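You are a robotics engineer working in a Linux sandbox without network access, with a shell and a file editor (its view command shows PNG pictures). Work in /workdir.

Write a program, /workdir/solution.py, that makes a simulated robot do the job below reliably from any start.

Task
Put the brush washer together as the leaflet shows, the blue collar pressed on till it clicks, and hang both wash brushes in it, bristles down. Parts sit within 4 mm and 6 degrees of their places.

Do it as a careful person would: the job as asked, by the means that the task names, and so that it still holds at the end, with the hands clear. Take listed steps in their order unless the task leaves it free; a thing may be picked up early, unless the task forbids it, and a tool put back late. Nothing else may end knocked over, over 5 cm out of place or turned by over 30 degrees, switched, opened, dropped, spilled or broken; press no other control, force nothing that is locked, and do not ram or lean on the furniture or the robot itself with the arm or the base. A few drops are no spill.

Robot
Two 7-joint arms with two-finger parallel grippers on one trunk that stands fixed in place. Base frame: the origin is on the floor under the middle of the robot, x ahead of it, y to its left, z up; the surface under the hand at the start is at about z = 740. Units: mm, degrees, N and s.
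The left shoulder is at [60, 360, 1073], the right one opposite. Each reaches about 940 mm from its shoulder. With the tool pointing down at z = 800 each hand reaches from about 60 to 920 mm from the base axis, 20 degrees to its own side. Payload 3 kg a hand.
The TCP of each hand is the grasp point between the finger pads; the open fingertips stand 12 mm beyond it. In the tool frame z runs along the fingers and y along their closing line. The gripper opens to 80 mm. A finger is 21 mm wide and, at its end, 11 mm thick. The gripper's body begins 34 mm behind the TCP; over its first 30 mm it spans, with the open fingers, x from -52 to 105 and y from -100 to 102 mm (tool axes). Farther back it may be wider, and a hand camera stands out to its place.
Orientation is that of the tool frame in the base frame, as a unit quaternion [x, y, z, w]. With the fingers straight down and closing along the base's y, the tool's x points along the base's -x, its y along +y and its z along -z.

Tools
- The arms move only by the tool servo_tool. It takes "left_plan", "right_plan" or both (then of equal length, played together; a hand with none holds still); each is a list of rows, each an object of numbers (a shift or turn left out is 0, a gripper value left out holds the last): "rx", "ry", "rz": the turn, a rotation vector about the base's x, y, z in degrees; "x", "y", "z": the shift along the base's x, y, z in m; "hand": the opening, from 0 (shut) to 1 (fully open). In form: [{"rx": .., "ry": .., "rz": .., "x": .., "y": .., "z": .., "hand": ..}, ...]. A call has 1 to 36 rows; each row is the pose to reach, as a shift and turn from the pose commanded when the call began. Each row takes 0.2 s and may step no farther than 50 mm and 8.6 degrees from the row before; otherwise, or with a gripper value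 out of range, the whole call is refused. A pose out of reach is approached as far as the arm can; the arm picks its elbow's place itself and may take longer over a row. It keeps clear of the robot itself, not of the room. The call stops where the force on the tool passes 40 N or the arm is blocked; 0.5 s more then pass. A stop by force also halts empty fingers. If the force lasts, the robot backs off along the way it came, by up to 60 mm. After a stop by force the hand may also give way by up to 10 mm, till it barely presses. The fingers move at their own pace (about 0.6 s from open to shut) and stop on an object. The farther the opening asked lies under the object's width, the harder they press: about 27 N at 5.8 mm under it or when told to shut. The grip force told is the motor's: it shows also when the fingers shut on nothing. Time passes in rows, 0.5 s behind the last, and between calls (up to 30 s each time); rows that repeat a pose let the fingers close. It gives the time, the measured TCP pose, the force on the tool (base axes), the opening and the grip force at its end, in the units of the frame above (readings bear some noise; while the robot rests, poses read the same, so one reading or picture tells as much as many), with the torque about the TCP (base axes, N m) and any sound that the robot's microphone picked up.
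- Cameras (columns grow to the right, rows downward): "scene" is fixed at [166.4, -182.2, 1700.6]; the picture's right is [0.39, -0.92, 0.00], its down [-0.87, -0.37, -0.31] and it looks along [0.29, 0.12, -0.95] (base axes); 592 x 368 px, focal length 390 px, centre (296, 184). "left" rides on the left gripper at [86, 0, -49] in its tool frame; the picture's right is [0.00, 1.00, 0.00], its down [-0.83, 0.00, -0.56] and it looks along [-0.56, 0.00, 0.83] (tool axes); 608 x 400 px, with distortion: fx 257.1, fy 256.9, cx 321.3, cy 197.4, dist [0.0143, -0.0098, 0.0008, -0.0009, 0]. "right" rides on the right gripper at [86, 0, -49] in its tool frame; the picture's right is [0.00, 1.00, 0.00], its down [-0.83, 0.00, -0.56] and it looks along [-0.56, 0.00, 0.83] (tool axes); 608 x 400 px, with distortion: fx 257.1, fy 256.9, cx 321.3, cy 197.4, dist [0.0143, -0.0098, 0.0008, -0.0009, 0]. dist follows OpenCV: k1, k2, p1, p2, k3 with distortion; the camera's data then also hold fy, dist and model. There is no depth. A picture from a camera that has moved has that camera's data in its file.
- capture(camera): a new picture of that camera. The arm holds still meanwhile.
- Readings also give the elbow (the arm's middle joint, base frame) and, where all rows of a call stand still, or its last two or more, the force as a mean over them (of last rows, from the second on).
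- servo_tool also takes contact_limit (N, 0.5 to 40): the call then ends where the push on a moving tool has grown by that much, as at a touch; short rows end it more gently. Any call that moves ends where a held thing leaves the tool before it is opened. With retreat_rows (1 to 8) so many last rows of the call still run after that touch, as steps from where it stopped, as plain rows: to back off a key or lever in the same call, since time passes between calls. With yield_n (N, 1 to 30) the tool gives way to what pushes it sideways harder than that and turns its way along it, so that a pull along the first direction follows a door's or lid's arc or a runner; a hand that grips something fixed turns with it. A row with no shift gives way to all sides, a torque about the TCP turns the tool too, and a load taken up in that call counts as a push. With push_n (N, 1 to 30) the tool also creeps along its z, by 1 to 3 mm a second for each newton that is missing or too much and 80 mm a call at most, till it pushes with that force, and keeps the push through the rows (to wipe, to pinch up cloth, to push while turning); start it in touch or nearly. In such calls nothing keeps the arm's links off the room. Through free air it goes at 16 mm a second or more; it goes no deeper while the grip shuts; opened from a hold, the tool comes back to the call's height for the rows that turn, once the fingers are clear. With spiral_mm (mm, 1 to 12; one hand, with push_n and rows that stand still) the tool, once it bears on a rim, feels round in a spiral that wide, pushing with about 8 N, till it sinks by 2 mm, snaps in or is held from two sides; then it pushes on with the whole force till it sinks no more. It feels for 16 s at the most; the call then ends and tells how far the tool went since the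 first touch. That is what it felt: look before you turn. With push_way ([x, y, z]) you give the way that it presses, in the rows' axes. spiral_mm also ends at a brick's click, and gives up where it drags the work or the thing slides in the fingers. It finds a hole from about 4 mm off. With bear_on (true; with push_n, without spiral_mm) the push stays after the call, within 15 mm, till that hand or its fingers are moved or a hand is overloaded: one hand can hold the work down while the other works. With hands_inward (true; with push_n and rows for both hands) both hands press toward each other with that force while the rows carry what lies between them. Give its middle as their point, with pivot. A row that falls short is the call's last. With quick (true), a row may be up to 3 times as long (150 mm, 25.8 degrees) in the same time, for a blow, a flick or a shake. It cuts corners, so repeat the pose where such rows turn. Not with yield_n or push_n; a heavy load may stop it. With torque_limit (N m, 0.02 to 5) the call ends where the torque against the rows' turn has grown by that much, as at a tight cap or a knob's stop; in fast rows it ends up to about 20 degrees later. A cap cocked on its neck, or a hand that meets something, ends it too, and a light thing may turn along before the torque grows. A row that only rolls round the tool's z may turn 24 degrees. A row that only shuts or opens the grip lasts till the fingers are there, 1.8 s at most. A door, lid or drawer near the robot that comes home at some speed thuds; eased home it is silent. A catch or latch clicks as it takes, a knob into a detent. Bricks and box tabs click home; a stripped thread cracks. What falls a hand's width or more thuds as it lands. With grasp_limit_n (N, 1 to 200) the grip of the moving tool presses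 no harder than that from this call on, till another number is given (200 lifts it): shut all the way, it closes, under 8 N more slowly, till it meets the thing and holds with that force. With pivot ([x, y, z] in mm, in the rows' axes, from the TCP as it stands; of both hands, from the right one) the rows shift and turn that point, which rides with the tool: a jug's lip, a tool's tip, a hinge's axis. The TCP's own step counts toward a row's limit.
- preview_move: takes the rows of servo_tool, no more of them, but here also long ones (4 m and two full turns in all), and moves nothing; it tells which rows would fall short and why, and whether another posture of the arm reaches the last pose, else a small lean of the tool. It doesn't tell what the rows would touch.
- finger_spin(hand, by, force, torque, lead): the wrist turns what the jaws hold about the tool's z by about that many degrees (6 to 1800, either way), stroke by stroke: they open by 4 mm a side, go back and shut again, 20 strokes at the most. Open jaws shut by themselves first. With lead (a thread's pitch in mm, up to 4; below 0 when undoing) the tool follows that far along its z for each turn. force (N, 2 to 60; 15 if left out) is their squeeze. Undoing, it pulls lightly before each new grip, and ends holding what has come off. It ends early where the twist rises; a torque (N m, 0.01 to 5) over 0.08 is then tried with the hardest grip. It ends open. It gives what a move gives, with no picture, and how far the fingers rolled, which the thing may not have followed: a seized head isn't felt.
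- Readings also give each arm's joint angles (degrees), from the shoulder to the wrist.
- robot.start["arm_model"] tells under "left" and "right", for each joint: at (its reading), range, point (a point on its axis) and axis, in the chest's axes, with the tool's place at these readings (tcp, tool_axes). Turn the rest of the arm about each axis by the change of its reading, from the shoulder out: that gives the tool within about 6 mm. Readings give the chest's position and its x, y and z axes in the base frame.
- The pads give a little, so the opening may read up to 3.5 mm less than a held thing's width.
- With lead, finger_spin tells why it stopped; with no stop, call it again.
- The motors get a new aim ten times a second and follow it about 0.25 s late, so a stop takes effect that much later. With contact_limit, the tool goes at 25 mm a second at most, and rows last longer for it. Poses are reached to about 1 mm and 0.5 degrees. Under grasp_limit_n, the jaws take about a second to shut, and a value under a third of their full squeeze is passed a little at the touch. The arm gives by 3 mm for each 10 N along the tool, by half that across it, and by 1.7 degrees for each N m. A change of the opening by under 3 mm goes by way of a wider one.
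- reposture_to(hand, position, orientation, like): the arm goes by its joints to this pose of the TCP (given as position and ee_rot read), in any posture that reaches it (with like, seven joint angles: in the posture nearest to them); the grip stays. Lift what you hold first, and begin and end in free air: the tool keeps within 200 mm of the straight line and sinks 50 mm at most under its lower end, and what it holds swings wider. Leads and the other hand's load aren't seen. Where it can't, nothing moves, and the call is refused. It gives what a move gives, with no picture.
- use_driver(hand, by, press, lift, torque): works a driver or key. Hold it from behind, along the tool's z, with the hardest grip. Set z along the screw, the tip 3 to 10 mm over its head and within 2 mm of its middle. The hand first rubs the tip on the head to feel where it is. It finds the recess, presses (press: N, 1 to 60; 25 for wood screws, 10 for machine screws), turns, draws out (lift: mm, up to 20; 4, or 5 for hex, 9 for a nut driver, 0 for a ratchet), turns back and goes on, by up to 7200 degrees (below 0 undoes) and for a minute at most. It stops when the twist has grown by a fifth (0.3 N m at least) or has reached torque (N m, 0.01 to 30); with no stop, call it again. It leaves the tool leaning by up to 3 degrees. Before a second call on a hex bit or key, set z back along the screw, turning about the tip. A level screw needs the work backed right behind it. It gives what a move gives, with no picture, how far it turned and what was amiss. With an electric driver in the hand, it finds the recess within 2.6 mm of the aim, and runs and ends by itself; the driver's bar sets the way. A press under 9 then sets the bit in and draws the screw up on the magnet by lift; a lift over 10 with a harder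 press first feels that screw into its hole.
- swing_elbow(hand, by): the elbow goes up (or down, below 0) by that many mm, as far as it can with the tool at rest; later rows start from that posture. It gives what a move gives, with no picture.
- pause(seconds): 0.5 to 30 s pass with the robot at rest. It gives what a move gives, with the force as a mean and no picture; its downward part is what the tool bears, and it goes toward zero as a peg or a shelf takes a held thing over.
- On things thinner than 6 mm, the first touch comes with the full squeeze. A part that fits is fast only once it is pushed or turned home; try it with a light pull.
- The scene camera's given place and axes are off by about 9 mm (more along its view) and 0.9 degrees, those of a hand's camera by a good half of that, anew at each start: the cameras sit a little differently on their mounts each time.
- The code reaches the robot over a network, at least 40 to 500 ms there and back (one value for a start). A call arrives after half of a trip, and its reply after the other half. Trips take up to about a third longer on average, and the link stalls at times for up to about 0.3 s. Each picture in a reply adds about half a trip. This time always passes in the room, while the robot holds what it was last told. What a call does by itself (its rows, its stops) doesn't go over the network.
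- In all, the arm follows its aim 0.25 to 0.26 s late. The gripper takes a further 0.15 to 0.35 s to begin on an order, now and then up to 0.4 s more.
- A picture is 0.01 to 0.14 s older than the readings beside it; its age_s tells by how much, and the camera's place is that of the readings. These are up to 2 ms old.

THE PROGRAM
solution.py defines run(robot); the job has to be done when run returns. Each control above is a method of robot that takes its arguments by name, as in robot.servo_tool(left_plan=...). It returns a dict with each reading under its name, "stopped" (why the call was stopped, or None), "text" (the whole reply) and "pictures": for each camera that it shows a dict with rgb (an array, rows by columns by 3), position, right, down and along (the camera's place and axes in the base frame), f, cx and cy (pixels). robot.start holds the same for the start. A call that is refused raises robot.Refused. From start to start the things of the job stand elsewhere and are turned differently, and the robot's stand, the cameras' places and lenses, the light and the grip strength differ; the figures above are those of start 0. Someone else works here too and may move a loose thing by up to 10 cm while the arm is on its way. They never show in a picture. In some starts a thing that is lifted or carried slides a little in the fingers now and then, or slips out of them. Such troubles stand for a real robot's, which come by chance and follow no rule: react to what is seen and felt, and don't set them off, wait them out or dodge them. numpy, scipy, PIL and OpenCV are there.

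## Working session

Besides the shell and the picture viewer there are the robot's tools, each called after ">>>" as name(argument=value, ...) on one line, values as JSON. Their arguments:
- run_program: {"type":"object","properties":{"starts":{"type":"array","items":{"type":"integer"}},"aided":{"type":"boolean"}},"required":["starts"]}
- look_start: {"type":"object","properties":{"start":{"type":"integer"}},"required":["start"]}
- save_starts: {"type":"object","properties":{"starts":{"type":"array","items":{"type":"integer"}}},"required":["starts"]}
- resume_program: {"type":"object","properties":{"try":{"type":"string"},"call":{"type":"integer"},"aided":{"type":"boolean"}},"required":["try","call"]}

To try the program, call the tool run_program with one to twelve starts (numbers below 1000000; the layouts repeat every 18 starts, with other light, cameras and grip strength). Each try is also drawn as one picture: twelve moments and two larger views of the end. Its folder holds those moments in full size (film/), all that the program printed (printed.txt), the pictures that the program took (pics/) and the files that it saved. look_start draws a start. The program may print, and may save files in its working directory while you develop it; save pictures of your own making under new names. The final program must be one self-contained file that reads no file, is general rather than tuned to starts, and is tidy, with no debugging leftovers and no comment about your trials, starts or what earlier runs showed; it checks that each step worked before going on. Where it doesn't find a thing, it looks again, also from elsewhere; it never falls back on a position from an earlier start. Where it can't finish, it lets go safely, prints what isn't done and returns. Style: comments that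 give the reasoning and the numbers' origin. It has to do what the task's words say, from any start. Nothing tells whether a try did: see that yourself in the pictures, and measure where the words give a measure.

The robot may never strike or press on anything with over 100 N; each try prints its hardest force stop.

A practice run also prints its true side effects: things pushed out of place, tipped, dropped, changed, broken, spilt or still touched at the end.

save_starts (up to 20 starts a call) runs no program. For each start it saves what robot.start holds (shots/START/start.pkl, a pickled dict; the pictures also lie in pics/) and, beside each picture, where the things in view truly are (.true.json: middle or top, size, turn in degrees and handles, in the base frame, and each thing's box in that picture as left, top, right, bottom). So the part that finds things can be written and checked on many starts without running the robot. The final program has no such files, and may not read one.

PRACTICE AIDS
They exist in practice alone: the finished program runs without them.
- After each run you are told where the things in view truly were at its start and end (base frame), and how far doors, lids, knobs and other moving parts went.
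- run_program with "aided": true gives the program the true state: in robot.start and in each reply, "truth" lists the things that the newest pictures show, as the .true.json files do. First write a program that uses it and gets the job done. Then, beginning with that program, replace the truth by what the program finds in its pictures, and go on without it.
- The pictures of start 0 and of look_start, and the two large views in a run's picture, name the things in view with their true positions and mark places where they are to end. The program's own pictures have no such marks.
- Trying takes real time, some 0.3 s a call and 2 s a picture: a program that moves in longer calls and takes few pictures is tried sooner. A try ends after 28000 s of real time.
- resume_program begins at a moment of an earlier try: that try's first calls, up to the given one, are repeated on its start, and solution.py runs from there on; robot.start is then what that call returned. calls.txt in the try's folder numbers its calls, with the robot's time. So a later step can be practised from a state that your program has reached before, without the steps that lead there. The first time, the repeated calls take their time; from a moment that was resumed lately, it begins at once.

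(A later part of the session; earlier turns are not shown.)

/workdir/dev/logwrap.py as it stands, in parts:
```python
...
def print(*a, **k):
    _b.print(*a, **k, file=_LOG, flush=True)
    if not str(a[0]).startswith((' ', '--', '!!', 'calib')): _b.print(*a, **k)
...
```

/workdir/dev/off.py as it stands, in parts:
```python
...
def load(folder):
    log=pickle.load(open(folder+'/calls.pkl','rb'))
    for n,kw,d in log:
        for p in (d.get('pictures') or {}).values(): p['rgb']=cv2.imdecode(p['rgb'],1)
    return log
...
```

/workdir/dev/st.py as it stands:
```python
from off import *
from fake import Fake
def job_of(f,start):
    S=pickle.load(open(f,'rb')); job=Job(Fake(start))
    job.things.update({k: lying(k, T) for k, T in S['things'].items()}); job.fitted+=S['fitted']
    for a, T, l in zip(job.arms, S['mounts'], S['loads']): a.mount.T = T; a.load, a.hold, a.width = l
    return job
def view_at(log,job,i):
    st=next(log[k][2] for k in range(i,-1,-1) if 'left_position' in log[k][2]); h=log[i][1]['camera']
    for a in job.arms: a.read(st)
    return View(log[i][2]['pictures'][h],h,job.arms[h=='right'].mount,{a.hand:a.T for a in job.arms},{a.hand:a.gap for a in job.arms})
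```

>>> run_program(starts=[54,55,56,57,58,59,60,61,62,63,64,65])

```text
start 54: the program ran to its end; ended at 1094 s after 251 calls; force stops 0; side effects: none; picture: runs/023_start54/film.png
truly, at the start (base frame, mm): washer pot middle [480.0, -82.0, 789.0], turned 158.0 degrees; scrub sieve middle [403.0, 193.0, 783.0], turned -23.0 degrees; square post middle [595.0, -62.0, 764.0], turned 101.0 degrees; brush hanger middle [627.0, -254.0, 764.0], turned -46.0 degrees; green wash brush middle [435.0, -262.0, 765.0], turned -90.0 degrees; yellow wash brush middle [435.0, -197.0, 765.0], turned -90.0 degrees; splash collar middle [566.0, 155.0, 763.0], turned -107.0 degrees; brush washer board middle [485.0, -66.0, 753.0], turned -90.0 degrees
truly, at the end (base frame, mm): washer pot middle [480.0, -82.0, 789.0], turned 158.0 degrees; scrub sieve middle [541.0, 95.0, 780.0], turned -38.0 degrees; square post middle [595.0, -62.0, 764.0], turned 143.0 degrees; brush hanger middle [627.0, -254.0, 764.0], turned -46.0 degrees; green wash brush middle [435.0, -262.0, 765.0], turned -90.0 degrees; yellow wash brush middle [435.0, -197.0, 765.0], turned -90.0 degrees; splash collar middle [569.0, 161.0, 763.0], turned -105.0 degrees
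sieve: the sieve has slipped out of the fingers
sieve: the sieve is not where it was
sieve: the sieve has slipped out of the fingers
sieve: the sieve is not to be found
sieve: the sieve is not to be found
sieve: the sieve is not to be found
sieve: the sieve is not to be found
sieve: the sieve is not to be found
Not done: sieve, collar, post, hanger, yellow, green, last look.
calls 252 pictures 103 real 2529 cpu 630

start 55: the program ran to its end; ended at 773 s after 190 calls; force stops 0; side effects: bw sieve on the floor; picture: runs/023_start55/film.png
truly, at the start (base frame, mm): washer pot middle [659.0, 124.0, 789.0], turned 92.0 degrees; scrub sieve middle [612.0, 327.0, 789.0], turned 94.0 degrees; square post middle [765.0, 95.0, 764.0], turned -94.0 degrees; brush hanger middle [539.0, 13.0, 764.0], turned 168.0 degrees; green wash brush middle [606.0, -106.0, 765.0], turned -90.0 degrees; yellow wash brush middle [606.0, -41.0, 765.0], turned -90.0 degrees; splash collar middle [794.0, 318.0, 761.0], turned -34.0 degrees; brush washer board middle [655.0, 90.0, 753.0], turned -90.0 degrees
truly, at the end (base frame, mm): washer pot middle [659.0, 124.0, 789.0], turned 92.0 degrees; scrub sieve middle [166.0, 616.0, 23.0], turned 47.0 degrees; square post middle [765.0, 95.0, 764.0], turned -101.0 degrees; brush hanger middle [539.0, 13.0, 764.0], turned 168.0 degrees; green wash brush middle [606.0, -106.0, 765.0], turned -90.0 degrees; yellow wash brush middle [606.0, -41.0, 765.0], turned -90.0 degrees; splash collar middle [794.0, 318.0, 761.0], turned -34.0 degrees
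sieve: the sieve has slipped out of the fingers
sieve: the sieve is not where it was
sieve: the sieve is not where it was
sieve: the sieve is not where it was
sieve: the sieve is not where it was
sieve: the sieve is not where it was
sieve: the sieve is not where it was
sieve: the sieve is not where it was
Not done: sieve, collar, post, hanger, yellow, green, last look.
calls 191 pictures 85 real 2000 cpu 445

start 56: the program ran to its end; ended at 819 s after 314 calls; force stops 0; side effects: none; picture: runs/023_start56/film.png
truly, at the start (base frame, mm): washer pot middle [435.0, -13.0, 789.0], turned -30.0 degrees; scrub sieve middle [479.0, 200.0, 793.0], turned 123.0 degrees; square post middle [660.0, 5.0, 764.0], turned -13.0 degrees; brush hanger middle [504.0, -287.0, 759.0], turned -73.0 degrees; green wash brush middle [504.0, -199.0, 765.0], turned -89.0 degrees; yellow wash brush middle [503.0, -134.0, 765.0], turned -89.0 degrees; splash collar middle [642.0, 255.0, 761.0], turned 132.0 degrees; brush washer board middle [550.0, -2.0, 753.0], turned -89.0 degrees; brush washer leaflet middle [870.0, 84.0, 873.0], turned -99.0 degrees
truly, at the end (base frame, mm): washer pot middle [435.0, -13.0, 789.0], turned -30.0 degrees; scrub sieve middle [424.0, -8.0, 805.0], turned 94.0 degrees; square post middle [477.0, -37.0, 831.0], turned -120.0 degrees; brush hanger middle [442.0, -17.0, 886.0], turned -30.0 degrees; green wash brush middle [410.0, 2.0, 878.0], turned -4.0 degrees; yellow wash brush middle [439.0, -15.0, 879.0], turned 106.0 degrees; splash collar middle [425.0, -7.0, 832.0], turned 92.0 degrees
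sieve: the sieve has slipped out of the fingers
collar: the collar has slipped out of the fingers
post: the post has slipped out of the fingers
hanger: the hanger has slipped out of the fingers
yellow: the yellow has slipped out of the fingers
green: the green has slipped out of the fingers
The brush washer is put together, with both brushes in it.
calls 315 pictures 115 real 1656 cpu 216

start 57: the program ran to its end; ended at 1062 s after 231 calls; force stops 0; side effects: none; picture: runs/023_start57/film.png
truly, at the start (base frame, mm): washer pot middle [657.0, 103.0, 789.0], turned 98.0 degrees; scrub sieve middle [493.0, 206.0, 789.0], turned -163.0 degrees; square post middle [764.0, 120.0, 764.0], turned 101.0 degrees; brush hanger middle [605.0, -189.0, 753.0], turned -28.0 degrees; green wash brush middle [601.0, -78.0, 765.0], turned -91.0 degrees; yellow wash brush middle [603.0, -13.0, 765.0], turned -91.0 degrees; splash collar middle [789.0, 361.0, 760.0], turned -77.0 degrees; brush washer board middle [654.0, 117.0, 753.0], turned -91.0 degrees
truly, at the end (base frame, mm): washer pot middle [657.0, 103.0, 789.0], turned 98.0 degrees; scrub sieve middle [99.0, 160.0, 88.0], turned -95.0 degrees; square post middle [764.0, 120.0, 764.0], turned 127.0 degrees; brush hanger middle [605.0, -189.0, 753.0], turned -28.0 degrees; green wash brush middle [601.0, -78.0, 765.0], turned -91.0 degrees; yellow wash brush middle [603.0, -13.0, 765.0], turned -91.0 degrees; splash collar middle [789.0, 361.0, 760.0], turned -77.0 degrees
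sieve: the sieve has slipped out of the fingers
sieve: the sieve is not where it was
sieve: the sieve is not where it was
sieve: the sieve is not where it was
sieve: the sieve is not to be found
sieve: the sieve is not where it was
sieve: the sieve is not to be found
sieve: the sieve is not to be found
Not done: sieve, collar, post, hanger, yellow, green, last look.
calls 232 pictures 100 real 2776 cpu 644

start 58: the program ran to its end; ended at 1015 s after 341 calls; force stops 0; side effects: none; picture: runs/023_start58/film.png
truly, at the start (base frame, mm): washer pot middle [474.0, 87.0, 789.0], turned -17.0 degrees; scrub sieve middle [440.0, 278.0, 789.0], turned -33.0 degrees; square post middle [706.0, 83.0, 764.0], turned -6.0 degrees; brush hanger middle [723.0, -56.0, 764.0], turned 138.0 degrees; green wash brush middle [538.0, -110.0, 765.0], turned -93.0 degrees; yellow wash brush middle [541.0, -45.0, 765.0], turned -93.0 degrees; splash collar middle [701.0, 303.0, 763.0], turned -156.0 degrees; brush washer board middle [596.0, 83.0, 753.0], turned -93.0 degrees; brush washer leaflet middle [916.0, -17.0, 873.0], turned -97.0 degrees
truly, at the end (base frame, mm): washer pot middle [475.0, 87.0, 789.0], turned -17.0 degrees; scrub sieve middle [464.0, 90.0, 805.0], turned 143.0 degrees; brush hanger middle [482.0, 84.0, 886.0], turned -17.0 degrees; green wash brush middle [447.0, 95.0, 878.0], turned -122.0 degrees; yellow wash brush middle [480.0, 85.0, 879.0], turned -2.0 degrees; splash collar middle [464.0, 90.0, 832.0], turned 170.0 degrees
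sieve: the sieve has slipped out of the fingers
sieve: no grip on the sieve leads to its place
collar: the collar has slipped out of the fingers
post: the post has slipped out of the fingers
hanger: the hanger has slipped out of the fingers
yellow: the yellow has slipped out of the fingers
green: the green has slipped out of the fingers
The brush washer is put together, with both brushes in it.
calls 342 pictures 122 real 2178 cpu 305

start 59: the program ran to its end; ended at 837 s after 339 calls; force stops 0; side effects: none; picture: runs/023_start59/film.png
truly, at the start (base frame, mm): washer pot middle [521.0, 91.0, 789.0], turned -66.0 degrees; scrub sieve middle [419.0, 306.0, 785.0], turned -149.0 degrees; square post middle [701.0, 83.0, 764.0], turned -10.0 degrees; brush hanger middle [793.0, 27.0, 753.0], turned -86.0 degrees; green wash brush middle [541.0, -117.0, 765.0], turned -90.0 degrees; yellow wash brush middle [542.0, -52.0, 765.0], turned -90.0 degrees; splash collar middle [703.0, 332.0, 761.0], turned 65.0 degrees; brush washer board middle [591.0, 78.0, 753.0], turned -90.0 degrees
truly, at the end (base frame, mm): washer pot middle [521.0, 91.0, 789.0], turned -66.0 degrees; scrub sieve middle [518.0, 102.0, 805.0], turned -122.0 degrees; square post middle [541.0, 47.0, 831.0], turned -156.0 degrees; brush hanger middle [524.0, 84.0, 886.0], turned -66.0 degrees; green wash brush middle [509.0, 118.0, 878.0], turned -149.0 degrees; yellow wash brush middle [522.0, 87.0, 879.0], turned 7.0 degrees; splash collar middle [516.0, 102.0, 832.0], turned 31.0 degrees
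sieve: the sieve has slipped out of the fingers
collar: the collar has slipped out of the fingers
post: the post is not where it was
post: the post has slipped out of the fingers
hanger: the hanger has slipped out of the fingers
yellow: the yellow has slipped out of the fingers
green: the green has slipped out of the fingers
The brush washer is put together, with both brushes in it.
calls 340 pictures 125 real 1749 cpu 234

start 60: the program ran to its end; ended at 1236 s after 521 calls; force stops 0; side effects: none; picture: runs/023_start60/film.png
truly, at the start (base frame, mm): washer pot middle [561.0, 23.0, 789.0], turned 12.0 degrees; scrub sieve middle [569.0, 201.0, 793.0], turned 66.0 degrees; square post middle [765.0, -5.0, 764.0], turned -19.0 degrees; brush hanger middle [578.0, -301.0, 753.0], turned 49.0 degrees; green wash brush middle [606.0, -205.0, 765.0], turned -90.0 degrees; yellow wash brush middle [606.0, -140.0, 765.0], turned -90.0 degrees; splash collar middle [783.0, 214.0, 762.0], turned 104.0 degrees; brush washer board middle [655.0, -10.0, 753.0], turned -90.0 degrees
truly, at the end (base frame, mm): washer pot middle [561.0, 22.0, 789.0], turned 12.0 degrees; scrub sieve middle [551.0, 20.0, 805.0], turned -155.0 degrees; square post middle [609.0, 32.0, 831.0], turned 12.0 degrees; brush hanger middle [569.0, 24.0, 886.0], turned 12.0 degrees; green wash brush middle [533.0, 15.0, 878.0], turned -123.0 degrees; yellow wash brush middle [565.0, 23.0, 879.0], turned -153.0 degrees; splash collar middle [550.0, 19.0, 832.0], turned 88.0 degrees
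sieve: the sieve has slipped out of the fingers
sieve: the sieve has slipped out of the fingers
collar: the collar has slipped out of the fingers
post: the post has slipped out of the fingers
post: the post does not go in
post: the post does not go in
hanger: the hanger has slipped out of the fingers
yellow: the yellow has slipped out of the fingers
green: the green has slipped out of the fingers
The brush washer is put together, with both brushes in it.
calls 522 pictures 220 real 2609 cpu 331

start 61: the program ran to its end; ended at 1270 s after 270 calls; force stops 0; side effects: none; picture: runs/023_start61/film.png
truly, at the start (base frame, mm): washer pot middle [419.0, 100.0, 789.0], turned -166.0 degrees; scrub sieve middle [463.0, 384.0, 785.0], turned 133.0 degrees; square post middle [656.0, 134.0, 764.0], turned 7.0 degrees; brush hanger middle [722.0, -60.0, 753.0], turned -92.0 degrees; green wash brush middle [494.0, -65.0, 765.0], turned -91.0 degrees; yellow wash brush middle [495.0, 0.0, 765.0], turned -91.0 degrees; splash collar middle [590.0, 345.0, 763.0], turned -113.0 degrees; brush washer board middle [546.0, 130.0, 753.0], turned -91.0 degrees; brush washer leaflet middle [862.0, 228.0, 873.0], turned -90.0 degrees
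truly, at the end (base frame, mm): washer pot middle [419.0, 100.0, 789.0], turned -166.0 degrees; scrub sieve middle [462.0, 182.0, 778.0], turned -144.0 degrees; square post middle [656.0, 134.0, 764.0], turned 6.0 degrees; brush hanger middle [722.0, -60.0, 753.0], turned -92.0 degrees; green wash brush middle [494.0, -65.0, 765.0], turned -91.0 degrees; yellow wash brush middle [495.0, 0.0, 765.0], turned -91.0 degrees; splash collar middle [590.0, 345.0, 763.0], turned -113.0 degrees
sieve: the sieve has slipped out of the fingers
sieve: the sieve is not to be found
sieve: the sieve is not to be found
sieve: the sieve is not to be found
sieve: the sieve is not to be found
sieve: the sieve is not to be found
sieve: no grip on the sieve leads to its place
sieve: the sieve is not to be found
Not done: sieve, collar, post, hanger, yellow, green, last look.
calls 271 pictures 114 real 2826 cpu 755

start 62: the program ran to its end; ended at 404 s after 128 calls; force stops 0; side effects: none; picture: runs/023_start62/film.png
truly, at the start (base frame, mm): washer pot middle [501.0, 44.0, 789.0], turned -75.0 degrees; scrub sieve middle [326.0, -33.0, 785.0], turned -16.0 degrees; square post middle [615.0, 30.0, 764.0], turned -65.0 degrees; brush hanger middle [678.0, 89.0, 762.0], turned 127.0 degrees; green wash brush middle [460.0, -175.0, 765.0], turned -89.0 degrees; yellow wash brush middle [459.0, -110.0, 765.0], turned -89.0 degrees; splash collar middle [425.0, 246.0, 763.0], turned -127.0 degrees; brush washer board middle [505.0, 22.0, 753.0], turned -89.0 degrees; brush washer leaflet middle [851.0, 80.0, 873.0], turned -91.0 degrees
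truly, at the end (base frame, mm): washer pot middle [501.0, 44.0, 789.0], turned -75.0 degrees; scrub sieve middle [499.0, 54.0, 805.0], turned -23.0 degrees; square post middle [615.0, 30.0, 764.0], turned -79.0 degrees; brush hanger middle [678.0, 89.0, 762.0], turned 127.0 degrees; green wash brush middle [460.0, -175.0, 765.0], turned -89.0 degrees; yellow wash brush middle [459.0, -110.0, 765.0], turned -89.0 degrees; splash collar middle [481.0, 200.0, 763.0], turned 155.0 degrees
sieve: the sieve has slipped out of the fingers
collar: the collar has slipped out of the fingers
collar: no grip on the collar leads to its place
collar: no grip on the collar leads to its place
collar: no grip on the collar leads to its place
collar: no grip on the collar leads to its place
collar: no grip on the collar leads to its place
collar: no grip on the collar leads to its place
collar: no grip on the collar leads to its place
Not done: collar, post, hanger, yellow, green, last look.
calls 129 pictures 51 real 1165 cpu 183

start 63: the program ran to its end; ended at 428 s after 93 calls; force stops 0; side effects: none; picture: runs/023_start63/film.png
truly, at the start (base frame, mm): washer pot middle [463.0, 98.0, 789.0], turned -101.0 degrees; scrub sieve middle [417.0, 266.0, 793.0], turned 145.0 degrees; square post middle [662.0, 68.0, 764.0], turned -20.0 degrees; brush hanger middle [597.0, 83.0, 764.0], turned 43.0 degrees; green wash brush middle [500.0, -131.0, 765.0], turned -91.0 degrees; yellow wash brush middle [501.0, -66.0, 765.0], turned -91.0 degrees; splash collar middle [621.0, 309.0, 763.0], turned 50.0 degrees; brush washer board middle [552.0, 64.0, 753.0], turned -91.0 degrees; brush washer leaflet middle [871.0, 30.0, 873.0], turned -84.0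 degrees
truly, at the end (base frame, mm): washer pot middle [463.0, 98.0, 789.0], turned -101.0 degrees; scrub sieve middle [399.0, 295.0, 768.0], turned -106.0 degrees; square post middle [662.0, 68.0, 764.0], turned -19.0 degrees; brush hanger middle [597.0, 83.0, 764.0], turned 43.0 degrees; green wash brush middle [500.0, -131.0, 765.0], turned -91.0 degrees; yellow wash brush middle [501.0, -66.0, 765.0], turned -91.0 degrees; splash collar middle [621.0, 309.0, 763.0], turned 50.0 degrees
sieve: the sieve has slipped out of the fingers
sieve: the sieve is not where it was
sieve: no grip on the sieve leads to its place
sieve: no grip on the sieve leads to its place
sieve: no grip on the sieve leads to its place
sieve: no grip on the sieve leads to its place
sieve: no grip on the sieve leads to its place
sieve: no grip on the sieve leads to its place
Not done: sieve, collar, post, hanger, yellow, green, last look.
calls 94 pictures 40 real 1238 cpu 222

start 64: the program ran to its end; ended at 1013 s after 310 calls; force stops 0; side effects: none; picture: runs/023_start64/film.png
truly, at the start (base frame, mm): washer pot middle [573.0, 64.0, 789.0], turned -7.0 degrees; scrub sieve middle [533.0, 221.0, 793.0], turned 135.0 degrees; square post middle [701.0, 33.0, 764.0], turned -48.0 degrees; brush hanger middle [735.0, -98.0, 764.0], turned -134.0 degrees; green wash brush middle [549.0, -173.0, 765.0], turned -88.0 degrees; yellow wash brush middle [546.0, -108.0, 765.0], turned -88.0 degrees; splash collar middle [693.0, 225.0, 763.0], turned 18.0 degrees; brush washer board middle [591.0, 24.0, 753.0], turned -88.0 degrees
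truly, at the end (base frame, mm): washer pot middle [574.0, 65.0, 789.0], turned -7.0 degrees; scrub sieve middle [562.0, 67.0, 805.0], turned 70.0 degrees; square post middle [766.0, 165.0, 745.0], turned -178.0 degrees; brush hanger middle [735.0, -98.0, 764.0], turned -135.0 degrees; green wash brush middle [549.0, -172.0, 765.0], turned -88.0 degrees; yellow wash brush middle [547.0, -107.0, 765.0], turned -88.0 degrees; splash collar middle [562.0, 66.0, 832.0], turned -17.0 degrees
sieve: the sieve has slipped out of the fingers
collar: the collar has slipped out of the fingers
post: the post has slipped out of the fingers
post: no grip on the post leads to its place
post: no grip on the post leads to its place
post: no grip on the post leads to its place
post: the fingers did not close on the post as they should
post: no grip on the post leads to its place
post: the fingers did not close on the post as they should
post: no grip on the post leads to its place
Not done: post, hanger, yellow, green, last look.
calls 311 pictures 124 real 2357 cpu 463

start 65: the program ran to its end; ended at 329 s after 81 calls; force stops 0; side effects: none; picture: runs/023_start65/film.png
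truly, at the start (base frame, mm): washer pot middle [569.0, -43.0, 789.0], turned 85.0 degrees; scrub sieve middle [400.0, 134.0, 789.0], turned -42.0 degrees; square post middle [663.0, -6.0, 764.0], turned 120.0 degrees; brush hanger middle [661.0, -262.0, 762.0], turned -36.0 degrees; green wash brush middle [497.0, -201.0, 765.0], turned -92.0 degrees; yellow wash brush middle [499.0, -136.0, 765.0], turned -92.0 degrees; splash collar middle [677.0, 240.0, 761.0], turned -25.0 degrees; brush washer board middle [553.0, -8.0, 753.0], turned -92.0 degrees
truly, at the end (base frame, mm): washer pot middle [569.0, -43.0, 789.0], turned 85.0 degrees; scrub sieve middle [596.0, 51.0, 774.0], turned -147.0 degrees; square post middle [663.0, -6.0, 764.0], turned 136.0 degrees; brush hanger middle [661.0, -262.0, 762.0], turned -36.0 degrees; green wash brush middle [497.0, -201.0, 765.0], turned -92.0 degrees; yellow wash brush middle [499.0, -136.0, 765.0], turned -92.0 degrees; splash collar middle [677.0, 240.0, 761.0], turned -25.0 degrees
sieve: the sieve has slipped out of the fingers
sieve: no grip on the sieve leads to its place
sieve: no grip on the sieve leads to its place
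sieve: no grip on the sieve leads to its place
sieve: no grip on the sieve leads to its place
sieve: no grip on the sieve leads to its place
sieve: no grip on the sieve leads to its place
sieve: no grip on the sieve leads to its place
Not done: sieve, collar, post, hanger, yellow, green, last look.
calls 82 pictures 33 real 1149 cpu 208
```

```bash
cd /workdir; for s in 54 55 57 61; do echo == $s; grep -vE "^-- call|^!!|^   (held|watcher|seated)" runs/023_start$s/log.txt | sed -n '8,32p' | cut -c1-150; done
```

```text
== 54
   spot sieve 0.77 (array([403.89, 193.01, 752.05]), array([0.  , 0.01, 1.  ]))
   spot post 0.62 (array([595.17, -61.98, 764.16]), array([ 0.01,  1.  , -0.01]))
   plan sieve right cost 1.8 grip at [ 0.  0. 77.] along [ 0.  0. -1.] x [-0.5  -0.87  0.  ]
   there sieve 0.81 moved 0.9 [ 0.5   0.01  0.74 -0.08 -0.01  0.01]
   there sieve 0.79 moved 0.2 [ 0.04 -0.13  0.11  0.01 -0.06  0.02]
   gap 11.8 miss [-0.36 -1.06 -0.41 -0.38  0.33 -0.1 ] [-0.05  0.01  0.1 ]
      letting go of sieve at [476.53  41.62 923.1 ]
      lost: None 0.2 [485.4   3.3 931.7] {}
sieve: the sieve has slipped out of the fingers
   spot sieve 0.88 (array([476.75,  42.84, 763.72]), array([-0.,  0.,  1.]))
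   plan sieve right cost 1.6 grip at [ 0.  0. 77.] along [ 0.  0. -1.] x [-0.5  -0.87  0.  ]
   there sieve 0.02 moved 1.9 [-1.57  0.28  0.    0.01 -0.19 -0.  ]
sieve: the sieve is not where it was
   spot sieve 0.89 (array([427.09,  83.08, 763.45]), array([-0.,  0.,  1.]))
   plan sieve left cost 1.6 grip at [ 0.  0. 77.] along [ 0.  0. -1.] x [-0.87  0.5   0.  ]
   there sieve 0.89 moved 0.4 [ 0.22  0.09 -0.08  0.13  0.07  0.  ]
   there sieve 0.77 moved 0.2 [-0.06  0.09  0.1  -0.04 -0.04  0.  ]
   gap 11.8 miss [-1.43 -0.02 -0.13 -0.08  0.35 -0.02] [-0.06 -0.05 -0.08]
      heard thud
      lost: stopped in row 11 (left hand): the held thing left the tool; the commanded pose is now the measured one 0.2 [477.6 -47.3 958.9] {'heard': 
sieve: the sieve has slipped out of the fingers
      follow right [  39.   29.    8.   89.  -16.   83. -206.] [  18.   34.   36.   88.  -29.   87. -198.] (1.4068990469330604, 0.2833306991458398) Fa
   in place sieve 0.15
   on washer sieve 0.31 [-1.75 -0.58 52.54  2.49 -1.93 -0.11]
   spot sieve 0.44 (array([215.92,  48.65, 777.27]), array([ 0.88, -0.  , -0.47]))
== 55
   spot sieve 0.65 (array([612.66, 318.61, 758.73]), array([-0.02,  0.27,  0.96]))
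   spot post 0.65 (array([763.78,  95.  , 764.55]), array([-0.  ,  1.  ,  0.01]))
   plan sieve left cost 1.5 grip at [ 0.  0. 77.] along [ 0.  0. -1.] x [-1.  0.  0.]
   there sieve 0.79 moved 0.9 [-0.45 -0.6   0.32 -0.15  0.09 -0.01]
   there sieve 0.78 moved 0.3 [-0.02  0.21  0.23 -0.03  0.02  0.  ]
   gap 12.1 miss [ 1.01 -0.35  0.82 -0.5  -0.15  0.1 ] [0.05 0.   0.  ]
      letting go of sieve at [632.9  233.36 954.38]
      heard thud, thud
      lost: None 0.1 [641.2 197.2 957.4] {'heard': 'thud, thud'}
sieve: the sieve has slipped out of the fingers
      heard thud
   in place sieve 0.18
   on washer sieve 0.39 [-2.74 -2.39 54.6   0.56 -1.49  0.2 ]
   spot sieve 0.38 (array([605.59, -26.95, 771.73]), array([ 0.12,  0.88, -0.47]))
   spot sieve 0.40 (array([498.2 , -35.58, 775.52]), array([ 0.95, -0.  , -0.32]))
      follow left [-20.  19.  27. 105.  -6.  83.   9.] [  4.  17.  -0. 104.   2.  83.   3.] (0.5738283492064674, 0.4800930348501574) False
   spot sieve 0.63 (array([789.25, 325.45, 747.74]), array([ 0.16, -0.08,  0.98]))
   plan sieve left cost 3.0 grip at [ 0.  0. 77.] along [ 0.34  0.   -0.94] x [-0.94  0.   -0.34]
   there sieve 0.31 moved 3.0 [ 0.14  0.84 -0.15 -1.39  0.34  0.19]
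sieve: the sieve is not where it was
   spot sieve 0.45 (array([807.1 , 166.88, 772.27]), array([-0.9 , -0.01, -0.45]))
   spot sieve 0.49 (array([787.64, 310.41, 745.74]), array([0.08, 0.11, 0.99]))
   spot sieve 0.61 (array([792.99, 326.06, 748.49]), array([ 0.1 , -0.07,  0.99]))
   plan sieve left cost 3.6 grip at [ 0.  0. 77.] along [ 0.  0. -1.] x [-1.  0.  0.]
   there sieve 0.35 moved 1.1 [-0.75  0.65 -0.17  0.4  -0.14 -0.04]
== 57
   spot sieve 0.80 (array([500.6 , 208.82, 758.91]), array([-0.26, -0.08,  0.96]))
   spot post 0.68 (array([763.72, 120.05, 763.64]), array([ 0.03,  1.  , -0.01]))
   plan sieve left cost 2.6 grip at [ 0.  0. 77.] along [ 0.  0. -1.] x [0. 1. 0.]
   there sieve 0.90 moved 0.9 [ 0.56  0.39  0.18 -0.05  0.13 -0.  ]
   there sieve 0.86 moved 0.4 [-0.01  0.    0.33  0.03 -0.07  0.  ]
   gap 12.1 miss [0.33 0.91 0.32 0.18 0.07 0.27] [-0.12  0.01 -0.06]
      letting go of sieve at [485.1  204.4  873.89]
      heard thud
      lost: None 0.1 [485.6 204.4 882.6] {}
sieve: the sieve has slipped out of the fingers
      follow left [ -5. -14.  36. 146.  10.  46.  74.] [ 24. -11.   8. 146.   1.  46.  81.] (1.3768467612664823, 0.1074734708434024) False
   spot sieve 0.32 (array([591.98,   9.11, 785.74]), array([ 0.1 ,  0.91, -0.4 ]))
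   spot sieve 0.36 (array([604.98,  -2.1 , 770.16]), array([ 0.09,  0.74, -0.67]))
   spot sieve 0.51 (array([777.14, 365.26, 745.58]), array([ 0.34, -0.05,  0.94]))
   plan sieve left cost 3.3 grip at [ 0.  0. 77.] along [ 0.34  0.   -0.94] x [-0.94  0.   -0.34]
   there sieve 0.25 moved 4.4 [-2.13 -2.17 -0.9   0.39 -0.83 -0.12]
sieve: the sieve is not where it was
   spot sieve 0.35 (array([669.76, 140.5 , 751.26]), array([-0.28, -0.24,  0.93]))
   spot sieve 0.40 (array([494.24,  -5.7 , 774.53]), array([ 0.95, -0.01, -0.3 ]))
      follow left [-17.  -4.  28. 139.   2.  45.  59.] [  9.  -4.   2. 139.  -1.  44.  62.] (1.3250455815687745, 0.14327216410296137) False
   spot sieve 0.50 (array([784.91, 373.9 , 734.23]), array([ 0.04, -0.19,  0.98]))
   plan sieve left cost 3.4 grip at [ 0.  0. 77.] along [ 0.  0. -1.] x [0. 1. 0.]
   there sieve 0.28 moved 1.4 [ 0.18 -1.26  0.09 -0.87  0.06  0.03]
sieve: the sieve is not where it was
   spot sieve 0.42 (array([809.96, 158.99, 764.66]), array([-0.89,  0.01, -0.46]))
== 61
   spot post 0.63 (array([656.  , 133.81, 762.31]), array([ 0.02,  1.  , -0.01]))
   plan sieve left cost 1.4 grip at [ 0.  0. 77.] along [ 0.  0. -1.] x [-1.  0.  0.]
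   there sieve 0.72 moved 1.2 [ 0.14 -0.54  0.91 -0.18  0.22 -0.02]
   there sieve 0.74 moved 0.7 [-0.31 -0.21  0.24 -0.02 -0.18  0.03]
   gap 12.0 miss [-0.56 -0.26  0.75 -0.04  0.16 -0.31] [ 0.09 -0.31 -0.17]
      letting go of sieve at [464.78 315.91 920.54]
      lost: None 0.1 [459.6 281.  939.9] {}
sieve: the sieve has slipped out of the fingers
   spot sieve 0.35 (array([473.75, 194.86, 766.69]), array([-0.57, -0.29,  0.77]))
   spot sieve 0.35 (array([502.42, 350.67, 776.69]), array([-0.01, -0.81, -0.59]))
      follow left [-23. -28.  37. 157.  22.  47.  46.] [  9. -23.   3. 158.   1.  44.  62.] (1.723941124634985, 0.14841246283926776) False
   spot sieve 0.44 (array([465.01, 213.38, 791.18]), array([-0.24, -0.9 , -0.37]))
   spot sieve 0.27 (array([416.94, -34.55, 756.95]), array([-0.05, -0.09,  0.99]))
      follow left [ 34.  12. -26. 120.   6.  49.  54.] [  8.  11.   1. 119.  -1.  49.  59.] (1.925460423031409, 0.37629576994330394) False
   spot sieve 0.38 (array([702.49, 174.06, 764.75]), array([-0.92,  0.01, -0.39]))
   spot sieve 0.46 (array([700.52,  72.48, 766.52]), array([-0.91,  0.01, -0.42]))
sieve: the sieve is not to be found
   spot sieve 0.33 (array([507.69, 348.12, 780.08]), array([-0.01, -0.81, -0.59]))
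   spot sieve 0.31 (array([468.15, 199.61, 759.97]), array([-0.28, -0.45,  0.85]))
      follow right [ -2.  -3.  46. 137.   2.  45.  92.] [ 32.  -2.  12. 136.  -1.  45.  94.] (0.8079402473129023, 0.348068040237591) False
   spot sieve 0.28 (array([410.51,   1.66, 745.42]), array([ 0.54, -0.14,  0.83]))
   spot sieve 0.38 (array([701.7 , 198.67, 768.72]), array([-0.91,  0.02, -0.41]))
      follow right [-10.  16.  29. 116.  -9.  51. -27.] [ 14.  14.   4. 116.  -1.  50. -32.] (1.8322191505670282, 0.3627773504441992) False
   spot sieve 0.44 (array([700.84,  71.48, 767.24]), array([-0.9 ,  0.01, -0.44]))
sieve: the sieve is not to be found
```

```bash
cd /workdir/dev; export OMP_NUM_THREADS=1; cat pic.py; cat t15.py; cat t19.py; for s in 54 61 63 65; do echo == $s; grep -E "^!!|^-- call" ../runs/023_start$s/log.txt | cut -c1-40 | tr '\n' ';'; python - <<E
from off import *
log=load('../runs/023_start$s'); print([i for i,l in enumerate(log) if l[0]=='capture'][10:45])
E
done
```

```text
# pic.py run scale cols call[:x,y,w,h] ...  -> dev/v.png
from off import *
log=load(sys.argv[1]); s=float(sys.argv[2]); cols=int(sys.argv[3]); ims=[]
for a in sys.argv[4:]:
    i,*c=a.split(':'); d=log[int(i)][2]; im=list(d['pictures'].values())[0]['rgb'][::-1,::-1,::-1]
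    if c: x,y,w,h=map(int,c[0].split(',')); im=im[y:y+h,x:x+w]
    im=cv2.resize(im,None,fx=s,fy=s,interpolation=cv2.INTER_CUBIC if s>1 else cv2.INTER_AREA); cv2.putText(im,i,(4,16),0,0.55,(0,0,255),2); ims.append(im)
H=max(i.shape[0] for i in ims); W=max(i.shape[1] for i in ims)
ims=[cv2.copyMakeBorder(i,0,H-i.shape[0],0,W-i.shape[1],0) for i in ims]
while len(ims)%cols: ims.append(np.zeros_like(ims[0]))
cv2.imwrite('/workdir/dev/v.png',np.vstack([np.hstack(ims[i:i+cols]) for i in range(0,len(ims),cols)]))
# replay a search: run layout state name calls...
from st import *
run,n,st,name=sys.argv[1],int(sys.argv[2]),int(sys.argv[3]),sys.argv[4]
log=load('/workdir/runs/'+run); job=job_of(f'/workdir/runs/{run}/state_{st}.pkl',n)
V=[view_at(log,job,int(i)) for i in sys.argv[5:]]
if name in job.things: del job.things[name]
spot=job.things['pot'].middle; area=spot[:2]-260,spot[:2]+260
level=job.things['board'].T[2,3]; known=job.others(name)
chart=Chart(name,V,known,area); L=[]
for lie in LIES[name]:
    for T in chart.scan(name,lie,[level,level-BOARD_THICK,level+8],8):
        t=lying(name,T); m=t.middle; s=refine(t,V,known); print(lie[:2],m,T[:3,2],'->',t.middle,t.T[:3,2],'%.2f'%s); L.append((s,t))
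draw(V,[max(L,key=lambda r:r[0])[1]],crop=False,zoom=1)
from st import *
run,name=sys.argv[1:3]; n=int(run.split('start')[1])%18; log=load(run)
fs=sorted(glob.glob(run+'/state_*.pkl'),key=lambda f:int(f.split('_')[-1][:-4]))
f=next(f for f in fs if 'pot' in pickle.load(open(f,'rb'))['things']); job=job_of(f,n); k=int(f.split('_')[-1][:-4])
c=[i for i in range(k+1) if log[i][0]=='capture']; V=[view_at(log,job,i) for i in c]
t=job.things[name]; print(t.T, [(round(support(t,[v],job.others(name)),2),len(v.outline(t,job.others(name))[0])) for v in V], colouring(t,V,job.others(name)))
draw([v for v in V if len(v.outline(t,[])[0])>20],[t],zoom=4,cols=3)
== 54
-- call 0 clock 0.0 cpu 1 [];-- call 24 clock 34.5 cpu 35 [];!! setback at call 34 [('left', None, 79;-- call 35 clock 34.5 cpu 42 [];!! setback at call 45 [('left', None, 79;-- call 45 clock 129.5 cpu 51 [];!! setback at call 60 [('left', None, 0.;-- call 61 clock 174.4 cpu 58 [];!! setback at call 113 [('left', None, 7;-- call 113 clock 411.5 cpu 229 [];!! setback at call 147 [('left', None, 7;-- call 147 clock 574.5 cpu 332 [];!! setback at call 181 [('left', None, 7;-- call 181 clock 745.7 cpu 437 [];!! setback at call 216 [('left', None, 7;-- call 216 clock 909.8 cpu 538 [];!! setback at call 250 [('left', None, 7;[26, 28, 38, 40, 42, 45, 48, 50, 52, 54, 56, 66, 69, 71, 73, 75, 77, 79, 81, 83, 85, 88, 90, 92, 95, 97, 99, 101, 104, 106, 109, 111, 113, 115, 117]
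== 61
-- call 0 clock 0.0 cpu 1 [];-- call 23 clock 33.2 cpu 40 [];!! setback at call 33 [('left', None, 0.;-- call 34 clock 107.1 cpu 46 [];!! setback at call 75 [('left', None, 79;-- call 75 clock 284.6 cpu 182 [];!! setback at call 111 [('left', None, 7;-- call 111 clock 467.5 cpu 297 [];!! setback at call 145 [('left', None, 7;-- call 145 clock 647.3 cpu 408 [];!! setback at call 180 [('left', None, 7;-- call 180 clock 818.4 cpu 508 [];!! setback at call 215 [('left', None, 7;-- call 215 clock 982.8 cpu 601 [];!! setback at call 228 [('left', None, 7;-- call 228 clock 1056.5 cpu 637 [];!! setback at call 269 [('left', None, 7;[26, 28, 36, 38, 40, 42, 44, 46, 48, 51, 53, 56, 58, 60, 62, 66, 68, 71, 73, 75, 78, 80, 82, 84, 86, 88, 92, 94, 96, 98, 101, 103, 106, 109, 111]
== 63
-- call 0 clock 0.0 cpu 1 [];-- call 23 clock 40.4 cpu 35 [];!! setback at call 33 [('left', None, 0.;-- call 34 clock 122.7 cpu 42 [];!! setback at call 55 [('left', None, 28;-- call 55 clock 227.9 cpu 104 [];!! setback at call 61 [('left', None, 79;-- call 61 clock 243.4 cpu 126 [];!! setback at call 67 [('left', None, 79;-- call 67 clock 278.0 cpu 145 [];!! setback at call 73 [('left', None, 79;-- call 73 clock 309.4 cpu 163 [];!! setback at call 80 [('left', None, 79;-- call 80 clock 341.7 cpu 182 [];!! setback at call 86 [('left', None, 79;-- call 86 clock 374.3 cpu 203 [];!! setback at call 92 [('left', None, 79;[26, 28, 36, 39, 41, 43, 45, 47, 49, 51, 53, 55, 57, 59, 61, 63, 65, 67, 69, 71, 73, 75, 78, 80, 82, 84, 86, 88, 90, 92]
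== 65
-- call 0 clock 0.0 cpu 1 [];-- call 24 clock 34.5 cpu 57 [];!! setback at call 34 [('left', None, 79;-- call 35 clock 34.5 cpu 63 [];!! setback at call 42 [('left', None, 79;-- call 42 clock 121.6 cpu 79 [];!! setback at call 48 [('left', None, 79;-- call 48 clock 147.3 cpu 100 [];!! setback at call 55 [('left', None, 79;-- call 55 clock 179.5 cpu 123 [];!! setback at call 61 [('left', None, 79;-- call 61 clock 212.4 cpu 146 [];!! setback at call 67 [('left', None, 79;-- call 67 clock 244.5 cpu 166 [];!! setback at call 73 [('left', None, 79;-- call 73 clock 274.5 cpu 186 [];!! setback at call 80 [('left', None, 79;[26, 28, 38, 40, 42, 44, 46, 48, 50, 52, 55, 57, 59, 61, 63, 65, 67, 69, 71, 73, 76, 78, 80]
```

```bash
cd /workdir/dev; export OMP_NUM_THREADS=1; python pic.py ../runs/023_start61 0.7 3 36 38 40 42 44 46 48 51 53; cp v.png v1.png; python pic.py ../runs/023_start63 0.7 3 36 39 41 43 45 47 49 51 53 55 57 59; cp v.png v2.png; sed -n '/slipped/,$p' ../runs/023_start63/log.txt | head -24 | cut -c1-150
```

```text
sieve: the sieve has slipped out of the fingers
!! setback at call 33 [('left', None, 0.3, array([463.7, 117.5, 946.1])), ('right', None, 80.1, array([ 289.1, -559.6, 1088.5]))] {'sieve'}
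-- call 34 clock 122.7 cpu 42 []
      follow left [  1. -33.  57. 158.   9.  34.  68.] [ 35. -20.  19. 157. -27.  38.  93.] (2.1180136653773567, 0.28679347921364484) False
   in place sieve 0.20
   on washer sieve 0.37 [-4.06 -4.28 55.24  1.05 -2.27 -0.13]
   spot sieve 0.49 (array([405.49, 270.94, 782.76]), array([ 0.22, -0.79,  0.57]))
   spot sieve 0.50 (array([404.24, 270.19, 782.11]), array([ 0.35, -0.58,  0.73]))
   seated sieve [-146.43  -89.88    8.07] tilt 42.8
   plan sieve left cost 1.5 grip at [ 0.  0. 77.] along [ 0.  0. -1.] x [ 1. -0.  0.]
   there sieve 0.30 moved 5.0 [-2.36  1.56  2.02 -1.46 -0.19 -0.42]
sieve: the sieve is not where it was
!! setback at call 55 [('left', None, 28.3, array([445.6, 202.8, 868.1])), ('right', None, 80.1, array([ 289.1, -559.6, 1088.5]))] {'sieve'}
-- call 55 clock 227.9 cpu 104 []
   spot sieve 0.73 (array([405.52, 270.46, 783.05]), array([-0.23,  0.81, -0.55]))
   seated sieve [-146.94  -88.67    9.01] tilt 123.1
sieve: no grip on the sieve leads to its place
!! setback at call 61 [('left', None, 79.7, array([ 404.6,  267.3, 1004.3])), ('right', None, 80.1, array([ 289.1, -559.6, 1088.5]))] {'sieve'}
-- call 61 clock 243.4 cpu 126 []
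   spot sieve 0.75 (array([405.39, 270.51, 782.38]), array([-0.22,  0.81, -0.55]))
   seated sieve [-146.96  -88.82    8.34] tilt 123.2
sieve: no grip on the sieve leads to its place
!! setback at call 67 [('left', None, 79.7, array([ 407. ,  271.5, 1004.8])), ('right', None, 80.1, array([ 289.1, -559.6, 1088.5]))] {'sieve'}
-- call 67 clock 278.0 cpu 145 []
```

View /workdir/dev/v1.png

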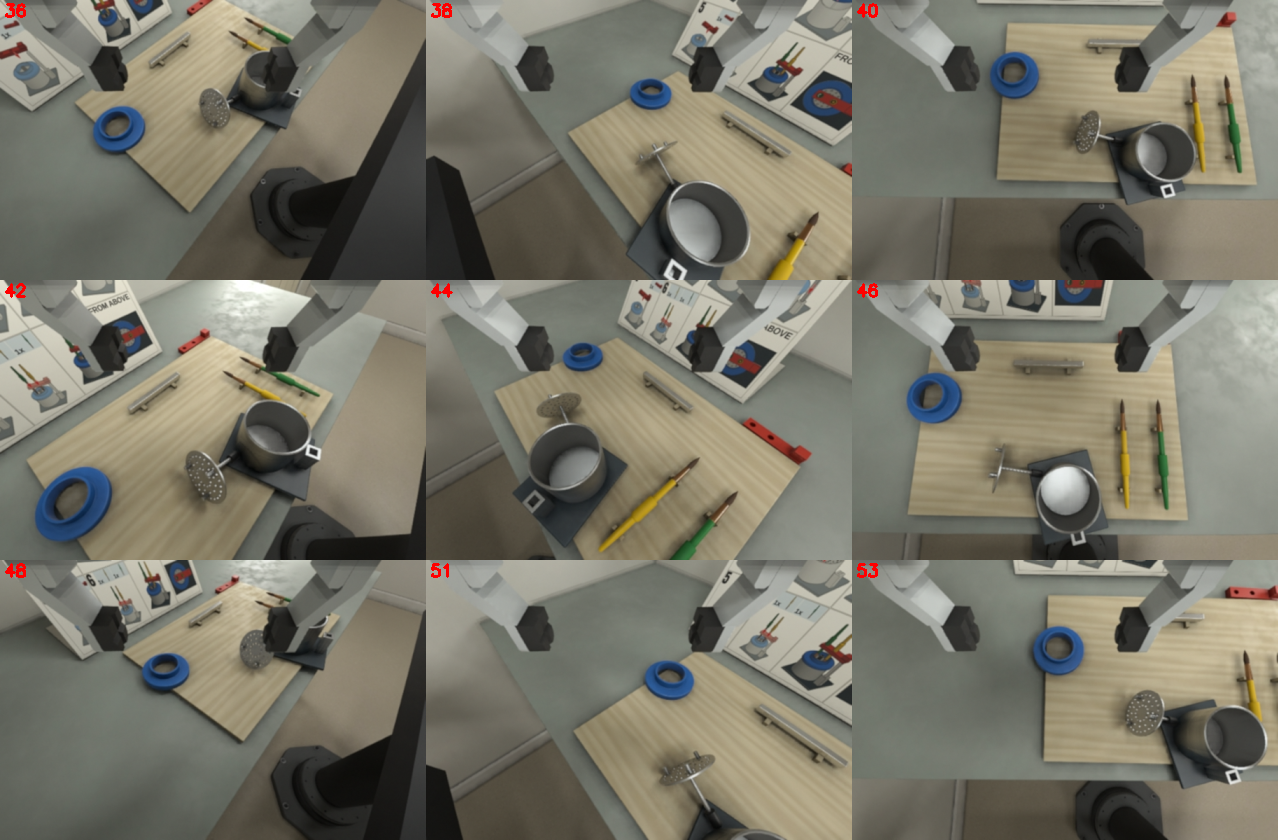

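View /workdir/dev/v2.png

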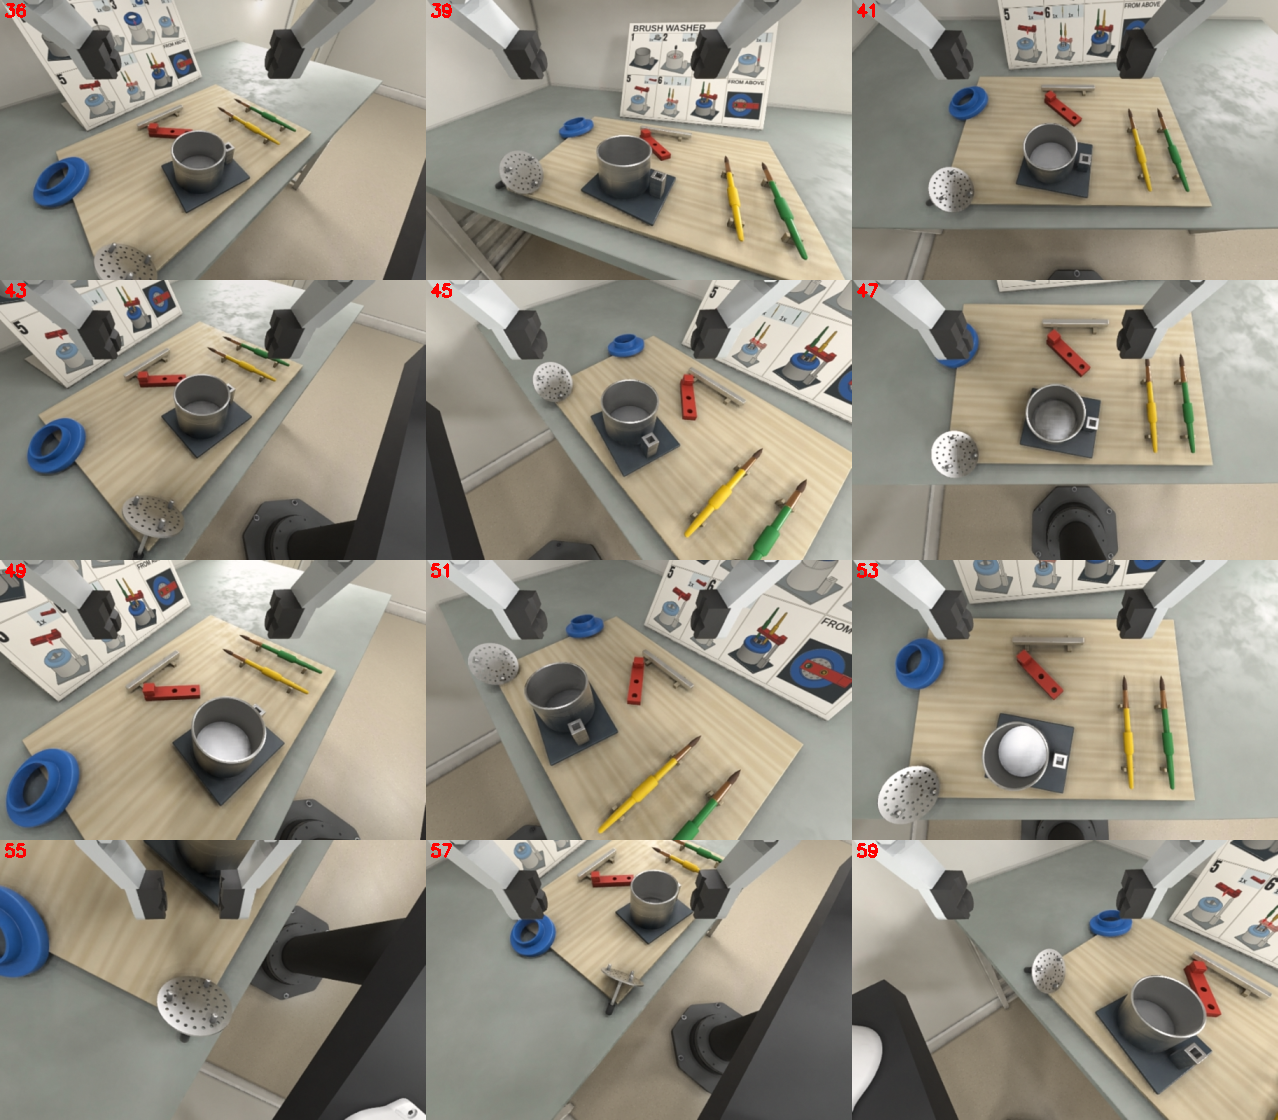

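```bash
cd /workdir/dev; export OMP_NUM_THREADS=1; python pic.py ../runs/023_start63 3 4 55:210,180,130,130 57:210,130,130,130 53:20,270,130,130 43:160,270,130,130; cp v.png v2.png;  python pic.py ../runs/023_start61 3 4 38:280,170,130,130 46:170,200,130,130 42:230,210,130,130 51:310,240,130,130; python -c "
import cv2,numpy as np
cv2.imwrite('v.png',np.vstack([cv2.imread('v2.png'),cv2.imread('v.png')]))"
```

```text
(no output)
```

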